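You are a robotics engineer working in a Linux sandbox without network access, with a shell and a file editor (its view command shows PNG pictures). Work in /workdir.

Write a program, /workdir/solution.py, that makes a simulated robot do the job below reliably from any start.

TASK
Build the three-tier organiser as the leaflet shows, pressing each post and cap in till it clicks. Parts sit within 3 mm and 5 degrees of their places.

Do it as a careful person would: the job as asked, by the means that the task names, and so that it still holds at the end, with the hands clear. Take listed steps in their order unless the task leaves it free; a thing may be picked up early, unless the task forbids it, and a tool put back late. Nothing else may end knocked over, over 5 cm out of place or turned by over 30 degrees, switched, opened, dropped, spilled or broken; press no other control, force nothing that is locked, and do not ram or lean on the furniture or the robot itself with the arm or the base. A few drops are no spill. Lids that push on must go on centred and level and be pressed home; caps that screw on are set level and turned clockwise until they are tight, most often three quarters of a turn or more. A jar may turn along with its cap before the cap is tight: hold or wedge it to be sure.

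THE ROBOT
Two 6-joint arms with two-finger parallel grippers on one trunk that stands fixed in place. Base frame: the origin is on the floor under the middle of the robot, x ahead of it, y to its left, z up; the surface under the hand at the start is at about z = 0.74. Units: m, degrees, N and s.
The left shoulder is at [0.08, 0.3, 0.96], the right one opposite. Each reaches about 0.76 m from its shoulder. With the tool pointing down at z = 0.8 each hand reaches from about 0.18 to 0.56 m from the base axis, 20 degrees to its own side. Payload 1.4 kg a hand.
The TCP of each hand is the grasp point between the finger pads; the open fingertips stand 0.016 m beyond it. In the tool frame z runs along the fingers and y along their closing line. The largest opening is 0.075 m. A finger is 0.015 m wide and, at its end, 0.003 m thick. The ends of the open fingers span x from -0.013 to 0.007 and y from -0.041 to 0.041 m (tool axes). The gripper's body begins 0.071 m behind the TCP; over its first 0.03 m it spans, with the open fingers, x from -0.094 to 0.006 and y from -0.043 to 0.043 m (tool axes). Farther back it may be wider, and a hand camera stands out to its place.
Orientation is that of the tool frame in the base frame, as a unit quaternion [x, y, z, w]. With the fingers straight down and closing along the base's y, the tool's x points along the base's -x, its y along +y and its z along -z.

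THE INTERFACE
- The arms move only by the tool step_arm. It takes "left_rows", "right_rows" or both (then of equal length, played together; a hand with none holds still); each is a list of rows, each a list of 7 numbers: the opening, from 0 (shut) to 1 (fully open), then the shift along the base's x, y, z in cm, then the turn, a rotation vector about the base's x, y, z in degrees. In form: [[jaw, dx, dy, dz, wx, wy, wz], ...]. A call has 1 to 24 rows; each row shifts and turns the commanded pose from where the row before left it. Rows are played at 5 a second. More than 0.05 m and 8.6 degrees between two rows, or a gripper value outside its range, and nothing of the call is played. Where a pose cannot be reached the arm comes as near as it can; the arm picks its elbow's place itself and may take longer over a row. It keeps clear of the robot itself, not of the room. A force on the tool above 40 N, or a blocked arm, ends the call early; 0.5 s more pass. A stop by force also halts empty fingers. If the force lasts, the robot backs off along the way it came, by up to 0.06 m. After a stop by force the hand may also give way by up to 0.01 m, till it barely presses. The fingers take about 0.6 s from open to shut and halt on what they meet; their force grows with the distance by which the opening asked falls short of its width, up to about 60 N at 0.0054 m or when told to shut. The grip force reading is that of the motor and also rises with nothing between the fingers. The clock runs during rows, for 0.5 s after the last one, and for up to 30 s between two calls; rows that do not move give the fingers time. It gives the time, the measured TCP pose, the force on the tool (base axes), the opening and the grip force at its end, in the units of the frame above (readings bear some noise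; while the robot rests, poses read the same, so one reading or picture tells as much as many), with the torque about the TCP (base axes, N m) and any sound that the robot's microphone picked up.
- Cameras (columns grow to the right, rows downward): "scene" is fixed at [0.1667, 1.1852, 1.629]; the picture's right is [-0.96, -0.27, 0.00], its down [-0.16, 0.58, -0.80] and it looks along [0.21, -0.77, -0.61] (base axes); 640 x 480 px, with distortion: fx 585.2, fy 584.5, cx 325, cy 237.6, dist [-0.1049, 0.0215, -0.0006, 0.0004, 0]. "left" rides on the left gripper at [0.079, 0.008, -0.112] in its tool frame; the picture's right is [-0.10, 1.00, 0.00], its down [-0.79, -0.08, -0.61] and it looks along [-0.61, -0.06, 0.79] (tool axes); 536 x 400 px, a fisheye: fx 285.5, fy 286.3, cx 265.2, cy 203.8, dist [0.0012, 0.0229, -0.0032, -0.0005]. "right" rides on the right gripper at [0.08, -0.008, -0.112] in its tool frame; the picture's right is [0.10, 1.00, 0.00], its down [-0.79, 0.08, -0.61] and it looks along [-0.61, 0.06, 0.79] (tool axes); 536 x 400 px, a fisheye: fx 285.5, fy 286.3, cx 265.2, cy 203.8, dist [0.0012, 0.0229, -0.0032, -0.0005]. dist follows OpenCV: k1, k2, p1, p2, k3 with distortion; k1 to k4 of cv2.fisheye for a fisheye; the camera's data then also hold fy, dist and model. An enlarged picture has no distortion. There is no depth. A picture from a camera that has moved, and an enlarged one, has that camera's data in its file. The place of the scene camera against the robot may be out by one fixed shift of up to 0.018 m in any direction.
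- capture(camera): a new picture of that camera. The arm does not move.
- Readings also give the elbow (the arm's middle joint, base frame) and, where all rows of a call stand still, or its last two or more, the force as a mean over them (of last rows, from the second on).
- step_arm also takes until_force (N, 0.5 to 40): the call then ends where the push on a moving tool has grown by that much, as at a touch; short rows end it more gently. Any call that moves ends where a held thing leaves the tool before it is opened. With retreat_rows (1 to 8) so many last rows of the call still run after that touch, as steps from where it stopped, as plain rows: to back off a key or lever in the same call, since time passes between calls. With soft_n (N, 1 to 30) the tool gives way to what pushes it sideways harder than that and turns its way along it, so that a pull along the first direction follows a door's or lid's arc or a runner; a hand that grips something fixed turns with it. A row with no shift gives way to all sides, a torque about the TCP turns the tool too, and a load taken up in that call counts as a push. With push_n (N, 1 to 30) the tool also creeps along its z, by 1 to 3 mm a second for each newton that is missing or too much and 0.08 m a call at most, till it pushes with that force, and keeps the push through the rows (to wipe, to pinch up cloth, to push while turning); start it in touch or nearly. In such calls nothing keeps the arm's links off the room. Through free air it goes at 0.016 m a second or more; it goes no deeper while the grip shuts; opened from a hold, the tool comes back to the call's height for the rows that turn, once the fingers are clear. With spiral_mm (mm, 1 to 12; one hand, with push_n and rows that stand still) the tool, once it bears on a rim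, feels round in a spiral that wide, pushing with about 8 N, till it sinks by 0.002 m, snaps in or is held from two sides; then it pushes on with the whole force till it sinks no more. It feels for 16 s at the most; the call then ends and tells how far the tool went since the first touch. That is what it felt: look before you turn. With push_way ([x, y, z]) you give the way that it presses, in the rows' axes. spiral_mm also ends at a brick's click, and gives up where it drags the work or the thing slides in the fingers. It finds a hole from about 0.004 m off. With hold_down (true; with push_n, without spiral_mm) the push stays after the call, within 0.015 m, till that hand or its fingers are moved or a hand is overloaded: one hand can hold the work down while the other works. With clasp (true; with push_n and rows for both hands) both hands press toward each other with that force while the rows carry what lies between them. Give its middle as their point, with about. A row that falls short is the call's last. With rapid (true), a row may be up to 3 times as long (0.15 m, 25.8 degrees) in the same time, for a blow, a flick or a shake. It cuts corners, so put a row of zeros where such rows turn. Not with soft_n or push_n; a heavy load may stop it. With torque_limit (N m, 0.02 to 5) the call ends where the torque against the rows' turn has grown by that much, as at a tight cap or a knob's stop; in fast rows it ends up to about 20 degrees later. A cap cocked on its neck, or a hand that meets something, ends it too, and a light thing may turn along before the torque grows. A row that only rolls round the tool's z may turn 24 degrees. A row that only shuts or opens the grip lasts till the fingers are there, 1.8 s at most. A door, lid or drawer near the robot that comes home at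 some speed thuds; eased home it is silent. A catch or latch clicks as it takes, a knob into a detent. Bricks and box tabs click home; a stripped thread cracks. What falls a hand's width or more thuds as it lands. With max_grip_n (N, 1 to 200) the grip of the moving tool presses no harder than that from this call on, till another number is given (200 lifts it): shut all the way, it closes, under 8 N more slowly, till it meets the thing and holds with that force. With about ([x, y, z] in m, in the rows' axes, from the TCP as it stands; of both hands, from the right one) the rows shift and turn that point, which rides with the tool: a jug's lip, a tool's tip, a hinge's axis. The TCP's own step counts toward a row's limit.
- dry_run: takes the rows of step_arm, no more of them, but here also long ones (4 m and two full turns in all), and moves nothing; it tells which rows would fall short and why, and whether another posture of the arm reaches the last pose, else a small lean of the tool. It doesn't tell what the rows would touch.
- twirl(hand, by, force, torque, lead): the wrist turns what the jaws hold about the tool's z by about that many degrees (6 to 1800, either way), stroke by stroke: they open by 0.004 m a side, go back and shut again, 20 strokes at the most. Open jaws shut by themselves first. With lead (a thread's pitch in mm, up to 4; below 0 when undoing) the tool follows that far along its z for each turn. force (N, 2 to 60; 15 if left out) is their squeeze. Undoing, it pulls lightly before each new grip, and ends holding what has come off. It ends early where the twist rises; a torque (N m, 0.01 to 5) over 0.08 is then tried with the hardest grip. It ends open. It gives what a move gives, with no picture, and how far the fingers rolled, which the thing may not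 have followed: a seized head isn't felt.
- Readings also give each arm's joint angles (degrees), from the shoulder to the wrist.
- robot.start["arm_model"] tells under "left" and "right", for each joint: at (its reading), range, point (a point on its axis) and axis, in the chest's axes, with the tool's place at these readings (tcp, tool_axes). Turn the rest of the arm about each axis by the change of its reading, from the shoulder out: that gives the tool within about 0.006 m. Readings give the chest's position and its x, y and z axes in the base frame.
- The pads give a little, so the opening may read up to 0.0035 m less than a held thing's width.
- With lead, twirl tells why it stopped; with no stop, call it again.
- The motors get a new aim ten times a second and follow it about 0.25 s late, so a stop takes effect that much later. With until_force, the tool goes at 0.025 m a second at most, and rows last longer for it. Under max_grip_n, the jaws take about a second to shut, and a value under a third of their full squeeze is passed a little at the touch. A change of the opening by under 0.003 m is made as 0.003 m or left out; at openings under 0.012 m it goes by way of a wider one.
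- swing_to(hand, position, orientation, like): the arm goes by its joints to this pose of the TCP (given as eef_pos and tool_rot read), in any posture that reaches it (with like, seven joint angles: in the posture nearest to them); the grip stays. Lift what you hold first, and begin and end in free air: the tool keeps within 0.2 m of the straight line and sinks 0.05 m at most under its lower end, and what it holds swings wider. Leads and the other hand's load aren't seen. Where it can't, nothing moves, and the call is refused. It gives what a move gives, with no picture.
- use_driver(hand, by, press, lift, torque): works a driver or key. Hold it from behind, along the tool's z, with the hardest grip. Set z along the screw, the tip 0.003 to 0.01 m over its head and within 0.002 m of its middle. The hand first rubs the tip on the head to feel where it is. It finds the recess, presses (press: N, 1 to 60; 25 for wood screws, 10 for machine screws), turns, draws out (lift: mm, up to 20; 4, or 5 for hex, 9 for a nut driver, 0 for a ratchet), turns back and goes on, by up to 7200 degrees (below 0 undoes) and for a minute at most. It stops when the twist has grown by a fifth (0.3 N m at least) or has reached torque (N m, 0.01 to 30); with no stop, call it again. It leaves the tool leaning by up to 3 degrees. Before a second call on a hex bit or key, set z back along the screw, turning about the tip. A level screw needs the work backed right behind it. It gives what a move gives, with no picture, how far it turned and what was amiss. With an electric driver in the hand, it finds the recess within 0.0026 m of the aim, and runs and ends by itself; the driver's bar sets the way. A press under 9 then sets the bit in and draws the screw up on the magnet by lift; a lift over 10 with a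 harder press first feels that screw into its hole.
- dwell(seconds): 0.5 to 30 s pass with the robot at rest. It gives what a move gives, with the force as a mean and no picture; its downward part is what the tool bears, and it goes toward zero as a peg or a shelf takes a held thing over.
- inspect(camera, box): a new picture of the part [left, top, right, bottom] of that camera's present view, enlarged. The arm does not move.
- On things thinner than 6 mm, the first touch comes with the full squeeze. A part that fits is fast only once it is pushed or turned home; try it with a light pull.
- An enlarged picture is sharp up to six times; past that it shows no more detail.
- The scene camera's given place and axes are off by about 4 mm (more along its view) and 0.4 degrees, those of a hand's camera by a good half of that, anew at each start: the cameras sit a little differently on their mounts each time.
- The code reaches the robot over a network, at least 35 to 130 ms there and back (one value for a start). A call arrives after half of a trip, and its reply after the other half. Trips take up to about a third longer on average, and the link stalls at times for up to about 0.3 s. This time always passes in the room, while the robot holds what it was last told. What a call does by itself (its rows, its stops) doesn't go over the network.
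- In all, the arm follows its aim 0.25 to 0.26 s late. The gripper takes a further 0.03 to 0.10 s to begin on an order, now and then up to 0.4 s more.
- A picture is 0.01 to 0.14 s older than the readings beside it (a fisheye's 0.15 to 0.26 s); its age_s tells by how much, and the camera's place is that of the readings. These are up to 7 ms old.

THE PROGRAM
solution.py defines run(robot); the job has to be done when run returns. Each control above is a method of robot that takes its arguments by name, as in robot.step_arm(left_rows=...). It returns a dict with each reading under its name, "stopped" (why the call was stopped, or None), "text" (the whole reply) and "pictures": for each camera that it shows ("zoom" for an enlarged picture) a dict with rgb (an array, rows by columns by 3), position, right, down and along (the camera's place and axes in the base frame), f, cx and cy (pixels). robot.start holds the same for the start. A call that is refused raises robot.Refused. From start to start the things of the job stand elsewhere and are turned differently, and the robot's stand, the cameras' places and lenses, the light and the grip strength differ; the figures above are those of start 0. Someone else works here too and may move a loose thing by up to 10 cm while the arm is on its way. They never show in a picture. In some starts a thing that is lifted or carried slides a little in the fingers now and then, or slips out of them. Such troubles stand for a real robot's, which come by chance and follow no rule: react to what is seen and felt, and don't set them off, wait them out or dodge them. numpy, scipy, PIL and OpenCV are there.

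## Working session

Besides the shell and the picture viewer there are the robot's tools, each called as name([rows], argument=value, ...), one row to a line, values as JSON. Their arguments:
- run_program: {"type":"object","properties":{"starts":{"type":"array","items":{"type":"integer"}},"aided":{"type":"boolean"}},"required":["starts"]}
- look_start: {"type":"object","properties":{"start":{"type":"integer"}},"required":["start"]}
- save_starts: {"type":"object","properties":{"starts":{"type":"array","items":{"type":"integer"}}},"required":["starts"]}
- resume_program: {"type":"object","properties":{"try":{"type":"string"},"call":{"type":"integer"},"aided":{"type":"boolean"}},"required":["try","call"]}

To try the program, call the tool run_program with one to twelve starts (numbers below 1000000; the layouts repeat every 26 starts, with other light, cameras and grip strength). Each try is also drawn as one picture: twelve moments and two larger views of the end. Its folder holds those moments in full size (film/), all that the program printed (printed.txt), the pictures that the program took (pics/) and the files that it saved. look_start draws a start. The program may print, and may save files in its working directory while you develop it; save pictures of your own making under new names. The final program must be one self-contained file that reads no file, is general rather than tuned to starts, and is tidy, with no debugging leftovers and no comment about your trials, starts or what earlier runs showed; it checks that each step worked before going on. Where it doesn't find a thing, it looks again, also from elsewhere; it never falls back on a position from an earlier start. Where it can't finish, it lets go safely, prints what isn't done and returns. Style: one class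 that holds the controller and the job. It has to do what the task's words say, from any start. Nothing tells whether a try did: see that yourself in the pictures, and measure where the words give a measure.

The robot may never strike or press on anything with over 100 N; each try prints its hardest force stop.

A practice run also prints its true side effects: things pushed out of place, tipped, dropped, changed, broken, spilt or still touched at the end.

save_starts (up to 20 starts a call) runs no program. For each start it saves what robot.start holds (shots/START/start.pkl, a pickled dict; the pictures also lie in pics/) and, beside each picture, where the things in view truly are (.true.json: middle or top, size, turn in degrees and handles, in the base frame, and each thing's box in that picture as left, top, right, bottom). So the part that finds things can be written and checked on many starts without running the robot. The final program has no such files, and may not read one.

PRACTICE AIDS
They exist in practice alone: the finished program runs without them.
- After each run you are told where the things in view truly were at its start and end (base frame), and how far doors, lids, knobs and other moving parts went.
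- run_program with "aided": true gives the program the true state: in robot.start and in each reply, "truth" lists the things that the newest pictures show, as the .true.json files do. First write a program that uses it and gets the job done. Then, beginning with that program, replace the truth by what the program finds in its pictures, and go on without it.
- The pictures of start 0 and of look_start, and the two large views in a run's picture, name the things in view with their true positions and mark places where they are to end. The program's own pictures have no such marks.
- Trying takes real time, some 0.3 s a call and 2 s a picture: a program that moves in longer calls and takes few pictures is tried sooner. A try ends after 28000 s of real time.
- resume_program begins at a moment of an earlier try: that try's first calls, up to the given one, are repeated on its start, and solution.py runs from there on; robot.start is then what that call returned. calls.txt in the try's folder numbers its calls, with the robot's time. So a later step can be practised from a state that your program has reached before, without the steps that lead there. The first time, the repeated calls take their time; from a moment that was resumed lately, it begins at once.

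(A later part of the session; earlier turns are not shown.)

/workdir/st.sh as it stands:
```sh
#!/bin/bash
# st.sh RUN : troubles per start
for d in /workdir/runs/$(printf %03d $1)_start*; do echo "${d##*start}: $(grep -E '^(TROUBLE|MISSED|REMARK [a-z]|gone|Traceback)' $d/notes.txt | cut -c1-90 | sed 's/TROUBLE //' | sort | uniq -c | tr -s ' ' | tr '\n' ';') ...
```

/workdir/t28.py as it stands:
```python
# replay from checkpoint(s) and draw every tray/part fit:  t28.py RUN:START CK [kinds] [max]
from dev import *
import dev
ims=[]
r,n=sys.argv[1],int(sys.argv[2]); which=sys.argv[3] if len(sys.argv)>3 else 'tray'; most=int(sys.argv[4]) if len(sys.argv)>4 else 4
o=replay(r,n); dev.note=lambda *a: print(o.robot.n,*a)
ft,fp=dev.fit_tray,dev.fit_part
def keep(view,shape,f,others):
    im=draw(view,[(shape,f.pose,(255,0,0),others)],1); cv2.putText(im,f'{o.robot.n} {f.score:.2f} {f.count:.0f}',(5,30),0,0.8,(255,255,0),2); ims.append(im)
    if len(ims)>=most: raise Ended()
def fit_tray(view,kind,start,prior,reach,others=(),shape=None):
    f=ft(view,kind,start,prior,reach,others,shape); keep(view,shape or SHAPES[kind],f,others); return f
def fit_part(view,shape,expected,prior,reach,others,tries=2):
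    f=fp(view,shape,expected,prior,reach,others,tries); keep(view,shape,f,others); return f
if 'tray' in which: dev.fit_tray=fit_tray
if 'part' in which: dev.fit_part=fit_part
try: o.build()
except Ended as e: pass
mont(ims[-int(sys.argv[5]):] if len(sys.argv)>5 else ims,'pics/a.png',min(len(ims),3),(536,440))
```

run_program(starts=[43,47,31,51,36,29,30,32,33,34,35,37])

```text
start 43: the program ran to its end; ended at 1043 s after 674 calls; force stops 0; side effects: none; picture: runs/028_start43/film.png
truly, at the start (base frame, m): small cream tray middle [0.566, -0.047, 0.759], turned -164.0 degrees; small green tray middle [0.559, 0.285, 0.755], turned 157.0 degrees; small blue tray middle [0.597, -0.357, 0.755], turned -78.0 degrees; long post middle [0.38, 0.254, 0.8], turned -90.0 degrees; long post middle [0.38, 0.206, 0.8], turned -90.0 degrees; long post middle [0.38, 0.158, 0.8], turned -90.0 degrees; long post middle [0.38, 0.11, 0.8], turned -90.0 degrees; short post middle [0.374, -0.055, 0.75], turned 58.0 degrees; short post middle [0.294, -0.252, 0.75], turned 123.0 degrees; short post middle [0.313, -0.385, 0.75], turned -76.0 degrees; short post middle [0.329, -0.58, 0.75], turned -52.0 degrees; post cap middle [0.309, 0.299, 0.753], turned -164.0 degrees; post cap middle [0.515, 0.128, 0.753], turned -102.0 degrees; post cap middle [0.451, -0.224, 0.753], turned -31.0 degrees; post cap middle [0.296, -0.492, 0.753], turned -133.0 degrees; post holder middle [0.38, 0.23, 0.75], turned -90.0 degrees
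truly, at the end (base frame, m): small cream tray middle [0.358, -0.032, 0.759], turned -89.0 degrees; small green tray middle [0.357, -0.032, 0.873], turned 91.0 degrees; small blue tray middle [0.357, -0.033, 0.958], turned 91.0 degrees; long post middle [0.411, 0.057, 0.817], turned -99.0 degrees; long post middle [0.305, -0.121, 0.817], turned -115.0 degrees; long post middle [0.301, 0.055, 0.817], turned -71.0 degrees; long post middle [0.415, -0.119, 0.817], turned -79.0 degrees; short post middle [0.304, -0.122, 0.915], turned -17.0 degrees; short post middle [0.3, 0.054, 0.915], turned -63.0 degrees; short post middle [0.41, 0.057, 0.915], turned -65.0 degrees; short post middle [0.414, -0.119, 0.915], turned 171.0 degrees; post cap middle [0.414, -0.119, 0.975], turned 161.0 degrees; post cap middle [0.41, 0.057, 0.975], turned -110.0 degrees; post cap middle [0.304, -0.122, 0.975], turned -4.0 degrees; post cap middle [0.3, 0.054, 0.975], turned -23.0 degrees; post holder middle [0.38, -0.37, 0.75], turned -90.0 degrees
The organiser is built; all posts and caps clicked.
real 929 1349 troubles 1 missed 0

start 47: the program ran to its end; ended at 1006 s after 696 calls; force stops 0; side effects: none; picture: runs/028_start47/film.png
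truly, at the start (base frame, m): small cream tray middle [0.699, 0.043, 0.759], turned 54.0 degrees; small green tray middle [0.692, 0.301, 0.755], turned -126.0 degrees; small blue tray middle [0.694, -0.294, 0.755], turned -103.0 degrees; long post middle [0.451, 0.24, 0.8], turned -101.0 degrees; long post middle [0.442, 0.193, 0.8], turned -101.0 degrees; long post middle [0.433, 0.146, 0.8], turned -101.0 degrees; long post middle [0.423, 0.099, 0.8], turned -101.0 degrees; short post middle [0.502, 0.041, 0.75], turned -8.0 degrees; short post middle [0.506, -0.119, 0.75], turned 179.0 degrees; short post middle [0.539, -0.055, 0.75], turned -125.0 degrees; short post middle [0.499, -0.523, 0.75], turned -123.0 degrees; post cap middle [0.54, 0.33, 0.753], turned -8.0 degrees; post cap middle [0.463, 0.448, 0.753], turned 0.0 degrees; post cap middle [0.414, -0.499, 0.753], turned -124.0 degrees; post cap middle [0.391, -0.443, 0.753], turned -134.0 degrees; post holder middle [0.48, -0.32, 0.75], turned -90.0 degrees
truly, at the end (base frame, m): small cream tray middle [0.468, -0.039, 0.759], turned 90.0 degrees; small green tray middle [0.467, -0.039, 0.873], turned -90.0 degrees; small blue tray middle [0.467, -0.04, 0.958], turned -90.0 degrees; long post middle [0.412, -0.127, 0.817], turned -175.0 degrees; long post middle [0.413, 0.049, 0.817], turned -118.0 degrees; long post middle [0.523, 0.049, 0.817], turned -111.0 degrees; short post middle [0.412, -0.127, 0.915], turned 92.0 degrees; short post middle [0.413, 0.049, 0.915], turned -145.0 degrees; short post middle [0.523, 0.049, 0.915], turned 126.0 degrees; short post middle [0.522, -0.127, 0.915], turned -89.0 degrees; post cap middle [0.522, 0.048, 0.975], turned -37.0 degrees; post cap middle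 [0.412, 0.048, 0.975], turned -54.0 degrees; post cap middle [0.522, -0.128, 0.975], turned -71.0 degrees; post cap middle [0.412, -0.128, 0.975], turned -80.0 degrees; post holder middle [0.48, -0.32, 0.75], turned -90.0 degrees; post holder middle [0.444, 0.215, 0.75], turned -102.0 degrees
The organiser is built; all posts and caps clicked.
real 866 1259 troubles 1 missed 0

start 31: the program ran to its end; ended at 1049 s after 717 calls; force stops 0; side effects: none; picture: runs/028_start31/film.png
truly, at the start (base frame, m): small cream tray middle [0.478, 0.035, 0.759], turned -51.0 degrees; small green tray middle [0.611, 0.283, 0.755], turned -109.0 degrees; small blue tray middle [0.733, -0.195, 0.755], turned 101.0 degrees; long post middle [0.387, 0.355, 0.8], turned -97.0 degrees; long post middle [0.38, 0.307, 0.8], turned -97.0 degrees; long post middle [0.374, 0.26, 0.8], turned -97.0 degrees; long post middle [0.368, 0.212, 0.8], turned -97.0 degrees; short post middle [0.323, -0.039, 0.75], turned -111.0 degrees; short post middle [0.427, -0.371, 0.75], turned -22.0 degrees; short post middle [0.582, -0.197, 0.75], turned -68.0 degrees; short post middle [0.324, -0.464, 0.75], turned 164.0 degrees; post cap middle [0.432, 0.527, 0.753], turned 30.0 degrees; post cap middle [0.463, 0.414, 0.753], turned -83.0 degrees; post cap middle [0.475, -0.149, 0.753], turned -14.0 degrees; post cap middle [0.38, -0.127, 0.753], turned -49.0 degrees; post holder middle [0.38, -0.32, 0.75], turned -90.0 degrees
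truly, at the end (base frame, m): small cream tray middle [0.381, 0.001, 0.759], turned -89.0 degrees; small green tray middle [0.381, 0.001, 0.873], turned 90.0 degrees; small blue tray middle [0.38, 0.001, 0.958], turned 90.0 degrees; long post middle [0.327, -0.088, 0.817], turned -142.0 degrees; long post middle [0.437, -0.086, 0.817], turned 87.0 degrees; long post middle [0.324, 0.088, 0.817], turned -124.0 degrees; short post middle [0.325, 0.088, 0.915], turned 19.0 degrees; short post middle [0.435, 0.089, 0.915], turned -66.0 degrees; short post middle [0.326, -0.088, 0.915], turned -63.0 degrees; short post middle [0.436, -0.087, 0.915], turned -60.0 degrees; post cap middle [0.325, 0.088, 0.975], turned 44.0 degrees; post cap middle [0.435, 0.089, 0.975], turned -129.0 degrees; post cap middle [0.436, -0.087, 0.975], turned -4.0 degrees; post cap middle [0.326, -0.088, 0.975], turned -38.0 degrees; post holder middle [0.379, -0.32, 0.75], turned -90.0 degrees; post holder middle [0.383, 0.331, 0.75], turned -97.0 degrees
The organiser is built; all posts and caps clicked.
real 920 1376 troubles 1 missed 0

start 51: the program ran to its end; ended at 1172 s after 726 calls; force stops 0; side effects: none; picture: runs/028_start51/film.png
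truly, at the start (base frame, m): small cream tray middle [0.601, -0.097, 0.759], turned 86.0 degrees; small green tray middle [0.593, 0.157, 0.755], turned 178.0 degrees; small blue tray middle [0.608, -0.499, 0.755], turned -73.0 degrees; long post middle [0.413, 0.261, 0.8], turned -81.0 degrees; long post middle [0.421, 0.213, 0.8], turned -81.0 degrees; long post middle [0.428, 0.166, 0.8], turned -81.0 degrees; long post middle [0.436, 0.119, 0.8], turned -81.0 degrees; short post middle [0.434, -0.096, 0.75], turned 18.0 degrees; short post middle [0.357, -0.009, 0.75], turned 102.0 degrees; short post middle [0.415, -0.548, 0.75], turned 60.0 degrees; short post middle [0.33, -0.221, 0.75], turned 122.0 degrees; post cap middle [0.33, 0.33, 0.753], turned 149.0 degrees; post cap middle [0.482, 0.029, 0.753], turned -178.0 degrees; post cap middle [0.527, -0.164, 0.753], turned 143.0 degrees; post cap middle [0.477, -0.222, 0.753], turned -27.0 degrees; post holder middle [0.393, -0.347, 0.75], turned -91.0 degrees
truly, at the end (base frame, m): small cream tray middle [0.389, -0.029, 0.759], turned 90.0 degrees; small green tray middle [0.389, -0.03, 0.873], turned 90.0 degrees; small blue tray middle [0.389, -0.03, 0.958], turned 90.0 degrees; long post middle [0.335, 0.059, 0.817], turned 71.0 degrees; long post middle [0.334, -0.117, 0.817], turned -110.0 degrees; long post middle [0.444, -0.117, 0.817], turned -99.0 degrees; long post middle [0.445, 0.059, 0.817], turned -99.0 degrees; short post middle [0.335, 0.059, 0.915], turned -100.0 degrees; short post middle [0.443, -0.118, 0.915], turned -35.0 degrees; short post middle [0.333, -0.117, 0.915], turned 135.0 degrees; short post middle [0.445, 0.058, 0.915], turned -28.0 degrees; post cap middle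 [0.445, 0.057, 0.975], turned 58.0 degrees; post cap middle [0.335, 0.058, 0.975], turned -177.0 degrees; post cap middle [0.443, -0.119, 0.975], turned -53.0 degrees; post cap middle [0.333, -0.118, 0.975], turned 143.0 degrees; post holder middle [0.393, -0.347, 0.75], turned -91.0 degrees
The organiser is built; all posts and caps clicked.
real 967 1417 troubles 0 missed 0

start 36: the program ran to its end; ended at 1211 s after 751 calls; force stops 0; side effects: none; picture: runs/028_start36/film.png
truly, at the start (base frame, m): small cream tray middle [0.616, -0.111, 0.759], turned -15.0 degrees; small green tray middle [0.525, 0.224, 0.755], turned 88.0 degrees; small blue tray middle [0.75, -0.341, 0.755], turned -167.0 degrees; long post middle [0.343, 0.288, 0.8], turned -78.0 degrees; long post middle [0.353, 0.241, 0.8], turned -78.0 degrees; long post middle [0.363, 0.194, 0.8], turned -78.0 degrees; long post middle [0.373, 0.148, 0.8], turned -78.0 degrees; short post middle [0.381, -0.101, 0.75], turned 161.0 degrees; short post middle [0.636, -0.27, 0.75], turned 60.0 degrees; short post middle [0.299, -0.127, 0.75], turned 72.0 degrees; short post middle [0.315, -0.358, 0.75], turned -165.0 degrees; post cap middle [0.463, -0.056, 0.753], turned -79.0 degrees; post cap middle [0.424, 0.274, 0.753], turned -174.0 degrees; post cap middle [0.371, -0.565, 0.753], turned 145.0 degrees; post cap middle [0.507, -0.255, 0.753], turned 64.0 degrees; post holder middle [0.368, -0.389, 0.75], turned -71.0 degrees
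truly, at the end (base frame, m): small cream tray middle [0.35, -0.014, 0.759], turned 96.0 degrees; small green tray middle [0.349, -0.014, 0.873], turned 96.0 degrees; small blue tray middle [0.349, -0.014, 0.958], turned -84.0 degrees; long post middle [0.396, 0.079, 0.817], turned 81.0 degrees; long post middle [0.304, -0.107, 0.817], turned -99.0 degrees; long post middle [0.286, 0.068, 0.817], turned -98.0 degrees; long post middle [0.414, -0.096, 0.817], turned -53.0 degrees; short post middle [0.286, 0.068, 0.915], turned -36.0 degrees; short post middle [0.413, -0.096, 0.915], turned 177.0 degrees; short post middle [0.304, -0.107, 0.915], turned -21.0 degrees; short post middle [0.395, 0.079, 0.915], turned -158.0 degrees; post cap middle [0.304, -0.107, 0.975], turned -63.0 degrees; post cap middle [0.395, 0.079, 0.975], turned 156.0 degrees; post cap middle [0.413, -0.096, 0.975], turned -146.0 degrees; post cap middle [0.286, 0.068, 0.975], turned 116.0 degrees; post holder middle [0.368, -0.389, 0.75], turned -71.0 degrees
The organiser is built; all posts and caps clicked.
real 990 1658 troubles 1 missed 2

start 29: the program ran to its end; ended at 1079 s after 706 calls; force stops 0; side effects: none; picture: runs/028_start29/film.png
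truly, at the start (base frame, m): small cream tray middle [0.653, -0.05, 0.759], turned 116.0 degrees; small green tray middle [0.62, 0.377, 0.755], turned 113.0 degrees; small blue tray middle [0.667, -0.438, 0.755], turned 10.0 degrees; long post middle [0.454, 0.266, 0.8], turned -86.0 degrees; long post middle [0.457, 0.218, 0.8], turned -86.0 degrees; long post middle [0.46, 0.17, 0.8], turned -86.0 degrees; long post middle [0.463, 0.122, 0.8], turned -86.0 degrees; short post middle [0.348, 0.07, 0.75], turned 7.0 degrees; short post middle [0.472, -0.024, 0.75], turned -132.0 degrees; short post middle [0.385, -0.112, 0.75], turned -38.0 degrees; short post middle [0.575, -0.29, 0.75], turned 91.0 degrees; post cap middle [0.438, 0.499, 0.753], turned 19.0 degrees; post cap middle [0.383, 0.245, 0.753], turned 93.0 degrees; post cap middle [0.511, -0.088, 0.753], turned 105.0 degrees; post cap middle [0.568, -0.213, 0.753], turned 119.0 degrees; post holder middle [0.43, -0.32, 0.75], turned -90.0 degrees
truly, at the end (base frame, m): small cream tray middle [0.422, -0.033, 0.759], turned 91.0 degrees; small green tray middle [0.421, -0.033, 0.873], turned 91.0 degrees; small blue tray middle [0.42, -0.033, 0.958], turned 91.0 degrees; long post middle [0.478, -0.12, 0.817], turned -112.0 degrees; long post middle [0.368, -0.122, 0.817], turned -132.0 degrees; long post middle [0.475, 0.056, 0.817], turned -85.0 degrees; long post middle [0.365, 0.054, 0.817], turned -104.0 degrees; short post middle [0.477, -0.12, 0.915], turned 82.0 degrees; short post middle [0.367, -0.122, 0.915], turned 175.0 degrees; short post middle [0.365, 0.054, 0.915], turned -100.0 degrees; short post middle [0.475, 0.056, 0.915], turned 3.0 degrees; post cap middle [0.364, 0.054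, 0.975], turned -45.0 degrees; post cap middle [0.474, 0.056, 0.975], turned 48.0 degrees; post cap middle [0.477, -0.12, 0.975], turned 105.0 degrees; post cap middle [0.367, -0.122, 0.975], turned 137.0 degrees; post holder middle [0.43, -0.32, 0.75], turned -90.0 degrees
The organiser is built; all posts and caps clicked.
real 945 1316 troubles 2 missed 0

start 30: the program ran to its end; ended at 914 s after 613 calls; force stops 0; side effects: none; picture: runs/028_start30/film.png
truly, at the start (base frame, m): small cream tray middle [0.468, -0.133, 0.759], turned -86.0 degrees; small green tray middle [0.602, 0.223, 0.755], turned 78.0 degrees; small blue tray middle [0.58, -0.354, 0.755], turned -19.0 degrees; long post middle [0.38, 0.241, 0.8], turned -83.0 degrees; long post middle [0.386, 0.193, 0.8], turned -83.0 degrees; long post middle [0.392, 0.146, 0.8], turned -83.0 degrees; long post middle [0.398, 0.098, 0.8], turned -83.0 degrees; short post middle [0.323, -0.582, 0.75], turned 69.0 degrees; short post middle [0.457, -0.61, 0.75], turned 54.0 degrees; short post middle [0.635, -0.146, 0.75], turned -165.0 degrees; short post middle [0.434, -0.347, 0.75], turned 82.0 degrees; post cap middle [0.471, 0.321, 0.753], turned 98.0 degrees; post cap middle [0.589, -0.023, 0.753], turned 58.0 degrees; post cap middle [0.312, -0.356, 0.753], turned -105.0 degrees; post cap middle [0.31, -0.509, 0.753], turned -47.0 degrees; post holder middle [0.38, -0.42, 0.75], turned -90.0 degrees
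truly, at the end (base frame, m): small cream tray middle [0.402, -0.047, 0.759], turned -90.0 degrees; small green tray middle [0.402, -0.047, 0.873], turned 90.0 degrees; small blue tray middle [0.401, -0.047, 0.958], turned 90.0 degrees; long post middle [0.348, 0.041, 0.817], turned 78.0 degrees; long post middle [0.458, 0.041, 0.817], turned -82.0 degrees; long post middle [0.346, -0.135, 0.817], turned 52.0 degrees; long post middle [0.456, -0.135, 0.817], turned -64.0 degrees; short post middle [0.458, 0.041, 0.915], turned -154.0 degrees; short post middle [0.346, -0.134, 0.915], turned 135.0 degrees; short post middle [0.348, 0.042, 0.915], turned 107.0 degrees; short post middle [0.456, -0.135, 0.915], turned -68.0 degrees; post cap middle [0.457, 0.041, 0.975], turned 63.0 degrees; post cap middle [0.456, -0.135, 0.975], turned 84.0 degrees; post cap middle [0.346, -0.134, 0.975], turned -42.0 degrees; post cap middle [0.347, 0.042, 0.975], turned 42.0 degrees; post holder middle [0.38, -0.42, 0.75], turned -90.0 degrees
The organiser is built; all posts and caps clicked.
real 815 1131 troubles 0 missed 0

start 32: the program ran to its end; ended at 1892 s after 1189 calls; force stops 0; side effects: none; picture: runs/028_start32/film.png
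truly, at the start (base frame, m): small cream tray middle [0.681, 0.01, 0.759], turned 161.0 degrees; small green tray middle [0.572, 0.272, 0.755], turned 88.0 degrees; small blue tray middle [0.585, -0.43, 0.755], turned -94.0 degrees; long post middle [0.353, 0.253, 0.8], turned -85.0 degrees; long post middle [0.357, 0.205, 0.8], turned -85.0 degrees; long post middle [0.361, 0.157, 0.8], turned -85.0 degrees; long post middle [0.365, 0.109, 0.8], turned -85.0 degrees; short post middle [0.42, -0.152, 0.75], turned -5.0 degrees; short post middle [0.372, -0.539, 0.75], turned 89.0 degrees; short post middle [0.541, -0.159, 0.75], turned -11.0 degrees; short post middle [0.49, 0.003, 0.75], turned 127.0 degrees; post cap middle [0.479, 0.413, 0.753], turned 3.0 degrees; post cap middle [0.451, 0.274, 0.753], turned -143.0 degrees; post cap middle [0.501, -0.286, 0.753], turned 58.0 degrees; post cap middle [0.398, 0.009, 0.753], turned 139.0 degrees; post holder middle [0.355, 0.229, 0.75], turned -85.0 degrees
truly, at the end (base frame, m): small cream tray middle [0.411, -0.05, 0.759], turned 90.0 degrees; small green tray middle [0.41, -0.05, 0.873], turned 90.0 degrees; small blue tray middle [0.585, -0.43, 0.755], turned -94.0 degrees; long post middle [0.355, 0.038, 0.817], turned 68.0 degrees; long post middle [0.465, 0.038, 0.817], turned 77.0 degrees; long post middle [0.356, -0.138, 0.817], turned -94.0 degrees; long post middle [0.466, -0.138, 0.817], turned -93.0 degrees; short post middle [0.355, 0.038, 0.915], turned 162.0 degrees; short post middle [0.565, -0.199, 0.75], turned -27.0 degrees; short post middle [0.355, -0.138, 0.915], turned 61.0 degrees; short post middle [0.465, -0.138, 0.915], turned 150.0 degrees; post cap middle [0.479, 0.413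, 0.753], turned 3.0 degrees; post cap middle [0.451, 0.274, 0.753], turned -143.0 degrees; post cap middle [0.452, 0.134, 0.753], turned 174.0 degrees; post holder middle [0.38, -0.32, 0.75], turned -90.0 degrees; post holder middle [0.353, 0.228, 0.75], turned -86.0 degrees
Stopped, since the organiser is not where it was. Not fitted: 1 x short post, 1 x blue tray, 4 x cap.
real 1480 2026 troubles 15 missed 0

start 33: the program ran to its end; ended at 913 s after 615 calls; force stops 0; side effects: none; picture: runs/028_start33/film.png
truly, at the start (base frame, m): small cream tray middle [0.515, -0.121, 0.759], turned -128.0 degrees; small green tray middle [0.534, 0.221, 0.755], turned 101.0 degrees; small blue tray middle [0.627, -0.371, 0.755], turned -66.0 degrees; long post middle [0.38, 0.204, 0.8], turned -90.0 degrees; long post middle [0.38, 0.156, 0.8], turned -90.0 degrees; long post middle [0.38, 0.108, 0.8], turned -90.0 degrees; long post middle [0.38, 0.06, 0.8], turned -90.0 degrees; short post middle [0.357, -0.636, 0.75], turned 52.0 degrees; short post middle [0.34, -0.097, 0.75], turned -146.0 degrees; short post middle [0.316, -0.323, 0.75], turned 79.0 degrees; short post middle [0.485, -0.577, 0.75], turned -29.0 degrees; post cap middle [0.326, 0.216, 0.753], turned -47.0 degrees; post cap middle [0.436, 0.401, 0.753], turned -56.0 degrees; post cap middle [0.308, -0.429, 0.753], turned 36.0 degrees; post cap middle [0.308, -0.521, 0.753], turned -78.0 degrees; post holder middle [0.38, -0.42, 0.75], turned -90.0 degrees
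truly, at the end (base frame, m): small cream tray middle [0.423, -0.06, 0.759], turned -134.0 degrees; small green tray middle [0.422, -0.061, 0.873], turned 46.0 degrees; small blue tray middle [0.422, -0.061, 0.958], turned 46.0 degrees; long post middle [0.322, -0.085, 0.817], turned -116.0 degrees; long post middle [0.401, -0.161, 0.817], turned 40.0 degrees; long post middle [0.523, -0.035, 0.817], turned -106.0 degrees; long post middle [0.444, 0.041, 0.817], turned -88.0 degrees; short post middle [0.523, -0.036, 0.915], turned -72.0 degrees; short post middle [0.444, 0.041, 0.915], turned 147.0 degrees; short post middle [0.4, -0.162, 0.915], turned -78.0 degrees; short post middle [0.322, -0.085, 0.915], turned -62.0 degrees; post cap middle [0.523, -0.036, 0.975], turned -53.0 degrees; post cap middle [0.444, 0.041, 0.975], turned -101.0 degrees; post cap middle [0.4, -0.162, 0.975], turned 101.0 degrees; post cap middle [0.321, -0.086, 0.975], turned 3.0 degrees; post holder middle [0.38, -0.42, 0.75], turned -90.0 degrees
The organiser is built; all posts and caps clicked.
real 816 1160 troubles 0 missed 0

start 34: the program ran to its end; ended at 1240 s after 873 calls; force stops 0; side effects: none; picture: runs/028_start34/film.png
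truly, at the start (base frame, m): small cream tray middle [0.532, -0.05, 0.759], turned -69.0 degrees; small green tray middle [0.489, 0.3, 0.755], turned -84.0 degrees; small blue tray middle [0.529, -0.485, 0.755], turned 39.0 degrees; long post middle [0.29, 0.24, 0.8], turned -93.0 degrees; long post middle [0.287, 0.192, 0.8], turned -93.0 degrees; long post middle [0.285, 0.144, 0.8], turned -93.0 degrees; long post middle [0.282, 0.096, 0.8], turned -93.0 degrees; short post middle [0.366, -0.028, 0.75], turned -4.0 degrees; short post middle [0.262, -0.321, 0.75], turned -101.0 degrees; short post middle [0.346, -0.16, 0.75], turned -119.0 degrees; short post middle [0.257, -0.406, 0.75], turned 98.0 degrees; post cap middle [0.364, 0.267, 0.753], turned 18.0 degrees; post cap middle [0.294, 0.039, 0.753], turned -20.0 degrees; post cap middle [0.375, -0.554, 0.753], turned 85.0 degrees; post cap middle [0.281, -0.596, 0.753], turned 154.0 degrees; post holder middle [0.289, 0.216, 0.75], turned -93.0 degrees
truly, at the end (base frame, m): small cream tray middle [0.379, -0.057, 0.759], turned 45.0 degrees; small green tray middle [0.378, -0.057, 0.873], turned -135.0 degrees; small blue tray middle [0.378, -0.057, 0.958], turned 45.0 degrees; long post middle [0.401, 0.044, 0.817], turned 88.0 degrees; long post middle [0.277, -0.081, 0.817], turned -100.0 degrees; long post middle [0.356, -0.159, 0.817], turned -167.0 degrees; long post middle [0.48, -0.034, 0.817], turned -121.0 degrees; short post middle [0.277, -0.081, 0.915], turned -109.0 degrees; short post middle [0.401, 0.044, 0.915], turned -145.0 degrees; short post middle [0.479, -0.033, 0.915], turned 162.0 degrees; short post middle [0.355, -0.158, 0.915], turned -108.0 degrees; post cap middle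 [0.4, 0.044, 0.975], turned -23.0 degrees; post cap middle [0.277, -0.081, 0.975], turned -38.0 degrees; post cap middle [0.479, -0.033, 0.975], turned 147.0 degrees; post cap middle [0.355, -0.158, 0.975], turned -134.0 degrees; post holder middle [0.33, -0.37, 0.75], turned -90.0 degrees
The organiser is built; all posts and caps clicked.
real 1113 1507 troubles 2 missed 12

start 35: the program ran to its end; ended at 964 s after 661 calls; force stops 0; side effects: none; picture: runs/028_start35/film.png
truly, at the start (base frame, m): small cream tray middle [0.573, -0.047, 0.759], turned 111.0 degrees; small green tray middle [0.59, 0.2, 0.755], turned -88.0 degrees; small blue tray middle [0.679, -0.309, 0.755], turned 90.0 degrees; long post middle [0.412, 0.218, 0.8], turned -86.0 degrees; long post middle [0.416, 0.17, 0.8], turned -86.0 degrees; long post middle [0.419, 0.122, 0.8], turned -86.0 degrees; long post middle [0.423, 0.074, 0.8], turned -86.0 degrees; short post middle [0.381, -0.021, 0.75], turned 63.0 degrees; short post middle [0.396, -0.574, 0.75], turned -32.0 degrees; short post middle [0.571, -0.281, 0.75], turned 78.0 degrees; short post middle [0.545, -0.44, 0.75], turned 172.0 degrees; post cap middle [0.6, 0.361, 0.753], turned -67.0 degrees; post cap middle [0.491, 0.206, 0.753], turned 100.0 degrees; post cap middle [0.56, -0.201, 0.753], turned 3.0 degrees; post cap middle [0.36, -0.316, 0.753], turned 24.0 degrees; post holder middle [0.43, -0.32, 0.75], turned -90.0 degrees
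truly, at the end (base frame, m): small cream tray middle [0.426, -0.065, 0.759], turned -91.0 degrees; small green tray middle [0.426, -0.065, 0.873], turned -91.0 degrees; small blue tray middle [0.425, -0.066, 0.958], turned 89.0 degrees; long post middle [0.372, 0.023, 0.817], turned 67.0 degrees; long post middle [0.37, -0.153, 0.817], turned -149.0 degrees; long post middle [0.482, 0.022, 0.817], turned -95.0 degrees; short post middle [0.48, -0.154, 0.915], turned 170.0 degrees; short post middle [0.37, -0.153, 0.915], turned 126.0 degrees; short post middle [0.371, 0.023, 0.915], turned 153.0 degrees; short post middle [0.481, 0.022, 0.915], turned -36.0 degrees; post cap middle [0.371, 0.023, 0.975], turned -121.0 degrees; post cap middle [0.481, 0.022, 0.975], turned 71.0 degrees; post cap middle [0.479, -0.154, 0.975], turned 9.0 degrees; post cap middle [0.369, -0.153, 0.975], turned 50.0 degrees; post holder middle [0.43, -0.32, 0.75], turned -90.0 degrees; post holder middle [0.412, 0.193, 0.75], turned -86.0 degrees
The organiser is built; all posts and caps clicked.
real 872 1212 troubles 1 missed 0

start 37: the program ran to its end; ended at 1073 s after 715 calls; force stops 0; side effects: none; picture: runs/028_start37/film.png
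truly, at the start (base frame, m): small cream tray middle [0.569, -0.094, 0.759], turned -120.0 degrees; small green tray middle [0.517, 0.22, 0.755], turned 120.0 degrees; small blue tray middle [0.529, -0.32, 0.755], turned -177.0 degrees; long post middle [0.321, 0.221, 0.8], turned -94.0 degrees; long post middle [0.318, 0.173, 0.8], turned -94.0 degrees; long post middle [0.315, 0.125, 0.8], turned -94.0 degrees; long post middle [0.312, 0.078, 0.8], turned -94.0 degrees; short post middle [0.294, -0.125, 0.75], turned -39.0 degrees; short post middle [0.365, -0.037, 0.75], turned -11.0 degrees; short post middle [0.327, 0.01, 0.75], turned 12.0 degrees; short post middle [0.437, -0.58, 0.75], turned -166.0 degrees; post cap middle [0.246, 0.274, 0.753], turned -88.0 degrees; post cap middle [0.312, 0.453, 0.753], turned 50.0 degrees; post cap middle [0.457, -0.493, 0.753], turned -108.0 degrees; post cap middle [0.316, -0.556, 0.753], turned 21.0 degrees; post holder middle [0.33, -0.37, 0.75], turned -90.0 degrees
truly, at the end (base frame, m): small cream tray middle [0.378, -0.032, 0.759], turned -134.0 degrees; small green tray middle [0.378, -0.032, 0.873], turned 46.0 degrees; small blue tray middle [0.379, -0.032, 0.958], turned -134.0 degrees; long post middle [0.4, 0.07, 0.817], turned 76.0 degrees; long post middle [0.278, -0.057, 0.817], turned -110.0 degrees; long post middle [0.357, -0.133, 0.817], turned -95.0 degrees; long post middle [0.479, -0.006, 0.817], turned -111.0 degrees; short post middle [0.4, 0.069, 0.915], turned 28.0 degrees; short post middle [0.479, -0.007, 0.915], turned -124.0 degrees; short post middle [0.357, -0.134, 0.915], turned -115.0 degrees; short post middle [0.278, -0.058, 0.915], turned -62.0 degrees; post cap middle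 [0.479, -0.007, 0.975], turned -124.0 degrees; post cap middle [0.4, 0.069, 0.975], turned -21.0 degrees; post cap middle [0.278, -0.058, 0.975], turned -33.0 degrees; post cap middle [0.358, -0.134, 0.975], turned 95.0 degrees; post holder middle [0.33, -0.37, 0.75], turned -90.0 degrees
The organiser is built; all posts and caps clicked.
real 917 1312 troubles 0 missed 0
```

```bash
cd /workdir; ./st.sh 28; grep -n -m1 TROUBLE runs/028_start32/notes.txt; awk '/TROUBLE/{c++} c<3' runs/028_start32/notes.txt | tail -42 | grep -v -E "^[0-9]+\.0 " | cut -c1-150
```

```text
29:  1 the fingers did not get round the short post; 1 the short post is not where it was; searches 1 moves 21
30:  searches 0 moves 16
31:  1 the organiser is not where it was; searches 1 moves 20
32:  3 gone cap [0.49 0.41 0.75]; 8 gone cap [0.49 0.42 0.75]; 14 the organiser is not where it was; 1 the short post is not where it was; searches 21 moves 30
33:  searches 0 moves 16
34:  12 MISSED; 2 the long post does not go into its seat; searches 0 moves 19
35:  1 REMARK recalibrating right; 1 the blue tray is not where it was; searches 1 moves 19
36:  2 MISSED; 1 there is no way to take a short post; searches 1 moves 20
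37:  searches 3 moves 19
43:  1 the organiser is not where it was; searches 1 moves 18
47:  1 the left arm was held up (stopped in row 7 (left hand): the held thing left the to; searches 1 moves 20
51:  searches 0 moves 21
57:TROUBLE the short post is not where it was
[ck 464 t=725] short
move BUILD short right cost 4.7 beta -68 pick [-45.  67.  57.  77.  73.  43.] place [ 44.  27. 112. -17. 112.  11.]
relocate short lying 0.79 0 0.79 123 [-7.38 -1.73  3.36]
relocate short lying 0.82 0 0.82 133 [ 1.62 -0.46 -0.7 ]
settled [ 0.95 -1.   -1.4 ]
width 0.018 52.2
load short 0.68 65 [-0.17 -0.19 -0.17] [-0.04  0.13  0.25]
load short 0.51 49 [-0.15  0.09  0.29] [ 0.06 -0.19 -0.23]
sight cream 0.57 58 [ 4.55  1.03 -1.47]
TROUBLE the organiser is not where it was
[ck 483 t=759] short
load short 0.68 65 [ 0.09 -0.06 -0.23] [-0.06  0.41  0.21]
relocate short lying 0.8 0 0.8 131 [-0.83 -1.71 -0.76]
search ['cream'] left [41.33 25.17 77.4  61.18 73.7  13.41]
sight cream 0.71 546 [-4.04  0.22 -0.56]
move BUILD short right cost 2.0 beta 48 pick [  7.  41. 113.  -6.  79. -11.] place [ 66.  37.  88.  57. 136. -99.]
relocate short lying 0.74 0 0.74 113 [ 0.11 -0.06  0.77]
relocate short lying 0.74 0 0.74 111 [ 0.05 -0.21 -0.29]
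settled [-2.05 -0.08 -1.16]
width 0.018 52.1
load short 0.66 67 [ 0.67 -0.07  0.33] [ 0.01 -0.51 -0.02]
load short 0.67 68 [ 0.14  0.03 -0.25] [-0.03 -0.16 -0.02]
sight cream 0.65 577 [ 1.89  1.9  -0.47]
load short 0.68 70 [-0.03  0.01  0.07] [ 0.   -0.03  0.01]
sight cream 0.67 606 [-0.32  0.71  0.1 ]
entry [ 0.22  0.25 14.64]
height [-0.59] [ 0.55 -1.5 ]
[ck 536 t=848] short
move BUILD short right cost 2.2 beta 48 pick [-29.  50.  88.  46.  48. -86.] place [ 20.  52.  62.  60.  41. 107.]
relocate short lying 0.74 0 0.74 115 [ 3.55 -1.24  1.21]
relocate short lying 0.74 0 0.74 111 [-0.51  0.44 -0.11]
settled [-0.69  0.65 -1.38]
width 0.018 51.8
load short 0.69 71 [-0.33 -0.05  0.18] [-0.03 -0.43 -0.06]
load short 0.6 61 [-0.05  0.    0.12] [ 0.04 -0.05  0.05]
sight cream 0.31 128 [-1.86 -0.43 -3.1 ]
gone cap [0.49 0.42 0.75]
```

```bash
cd /workdir && awk '/ck 536/{f=1} f' runs/028_start32/notes.txt | grep -E "^(move|sight|TROUBLE|\[ck|gone)" | cut -c1-140 | head -40; python3 t28.py 28:32 536 tray 3
```

```text
[ck 536 t=848] short
move BUILD short right cost 2.2 beta 48 pick [-29.  50.  88.  46.  48. -86.] place [ 20.  52.  62.  60.  41. 107.]
sight cream 0.31 128 [-1.86 -0.43 -3.1 ]
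gone cap [0.49 0.42 0.75]
TROUBLE the organiser is not where it was
[ck 560 t=875] short
sight cream 0.7 771 [-1.03 -0.3   0.01]
move BUILD short right cost 1.5 beta 48 pick [  3.  56.  80.  11.  77. -14.] place [ 21.  51.  63.  60.  41. 108.]
sight cream 0.27 110 [ -2.66 -14.83  -3.13]
gone cap [0.49 0.41 0.75]
TROUBLE the organiser is not where it was
[ck 608 t=954] short
sight cream 0.74 439 [ 0.69 -0.35  0.54]
move BUILD short right cost 1.9 beta 48 pick [ -2.  67.  54.  60.  47. -95.] place [ 20.  51.  63.  60.  41. 107.]
sight cream 0.34 164 [-17.11   1.32  -0.61]
gone cap [0.49 0.42 0.75]
TROUBLE the organiser is not where it was
[ck 656 t=1037] short
sight cream 0.72 574 [-0.69 -0.47  0.18]
sight blue 0.61 325 [ 1.77 -2.   -2.24]
move BUILD short right cost 1.8 beta 48 pick [ 5. 60. 73. 14. 82. -7.] place [ 20.  51.  63.  60.  41. 107.]
sight cream 0.32 164 [-15.21   2.37   0.18]
gone cap [0.49 0.41 0.75]
TROUBLE the organiser is not where it was
[ck 704 t=1114] short
sight cream 0.61 483 [-0.75  1.72  0.15]
move BUILD short right cost 1.6 beta 48 pick [ -3.  58.  77.  17.  67. -27.] place [ 21.  51.  63.  60.  41. 107.]
sight cream 0.31 150 [-15.09   0.17  -0.36]
gone cap [0.49 0.42 0.75]
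TROUBLE the organiser is not where it was
[ck 754 t=1190] short
sight cream 0.65 450 [ 2.85 -1.71  0.15]
move BUILD short right cost 1.9 beta 48 pick [ 11.  56.  80.  14. 107.  23.] place [ 20.  51.  63.  60.  41. 107.]
sight cream 0.31 150 [-15.17   1.05  -0.61]
TROUBLE the organiser is not where it was
[ck 802 t=1275] short
sight cream 0.66 561 [-0.88 -0.74  0.77]
move BUILD short right cost 1.8 beta 48 pick [ 9. 52. 89.  6. 94.  7.] place [ 20.  52.  62.  61.  41. 108.]
sight cream 0.33 161 [-16.12   0.21  -0.98]
TROUBLE the organiser is not where it was
536 move BUILD short right cost 2.2 beta 48 pick [-29.  50.  88.  46.  48. -86.] place [ 20.  52.  62.  60.  41. 107.]
540 relocate short lying 0.74 0 0.74 115 [ 3.55 -1.24  1.21]
542 relocate short lying 0.74 0 0.74 111 [-0.51  0.44 -0.11]
547 settled [-0.69  0.65 -1.38]
548 width 0.018 51.8
550 load short 0.69 71 [-0.33 -0.05  0.18] [-0.03 -0.43 -0.06]
553 load short 0.6 61 [-0.05  0.    0.12] [ 0.04 -0.05  0.05]
554 sight cream 0.31 128 [-1.86 -0.43 -3.1 ]
555 gone cap [0.49 0.42 0.75]
560 TROUBLE the organiser is not where it was
563 load short 0.64 65 [ 0.03 -0.01 -0.03] [-0.01 -0.05 -0.02]
572 relocate short lying 0.74 0 0.74 115 [-1.45 -2.7   0.01]
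572 search ['cream', 'cap'] left [ 11.19  23.68  71.06  75.26 106.49 -98.47]
581 search ['cream'] left [19.07  7.87 93.91 81.61 60.77 76.34]
585 sight cream 0.7 771 [-1.03 -0.3   0.01]
585 move BUILD short right cost 1.5 beta 48 pick [  3.  56.  80.  11.  77. -14.] place [ 21.  51.  63.  60.  41. 108.]
589 relocate short lying 0.74 0 0.74 114 [-0.51 -0.75  1.03]
591 relocate short lying 0.75 0 0.75 110 [ 0.1  -0.    0.13]
596 settled [-1.06  0.21 -2.23]
597 width 0.0173 52.1
599 load short 0.67 66 [ 1.79 -0.05  0.3 ] [-0.03 -0.7  -0.05]
602 load short 0.58 58 [ 0.03  0.02 -0.07] [ 0.   -0.02  0.01]
```

```bash
cd /workdir && ls && wc -l src/*.py
```

```text
_all.py
build.py
dev.py
devtail.py
ed.py
fr.py
fr2.py
fr3.py
fr4.py
fr5.py
fr6.py
mont.py
notes.txt
nt.sh
old
pics
plot.py
resume.txt
runs
shots
sim.py
solution.py
src
st.sh
start0
t1.py
t10.py
t11.py
t12.py
t13.py
t14.py
t15.py
t16.py
t17.py
t18.py
t19.py
t2.py
t20.py
t21.py
t22.py
t23.py
t24.py
t25.py
t26.py
t27.py
t28.py
t29.py
t3.py
t30.py
t31.py
t32.py
t33.py
t34.py
t35.py
t36.py
t4.py
t5.py
t6.py
t7.py
t8.py
t9.py
top.py
truth.py
x
zooms.pkl
   190 src/a_base.py
   280 src/b_shapes.py
   189 src/c_vision.py
   107 src/d_calib.py
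   189 src/e_world.py
   118 src/ee_grasps.py
   223 src/f_control.py
   334 src/g_see.py
    94 src/h_move.py
   209 src/i_plan.py
   127 src/j_handle.py
   224 src/k_build.py
  2284 total
```

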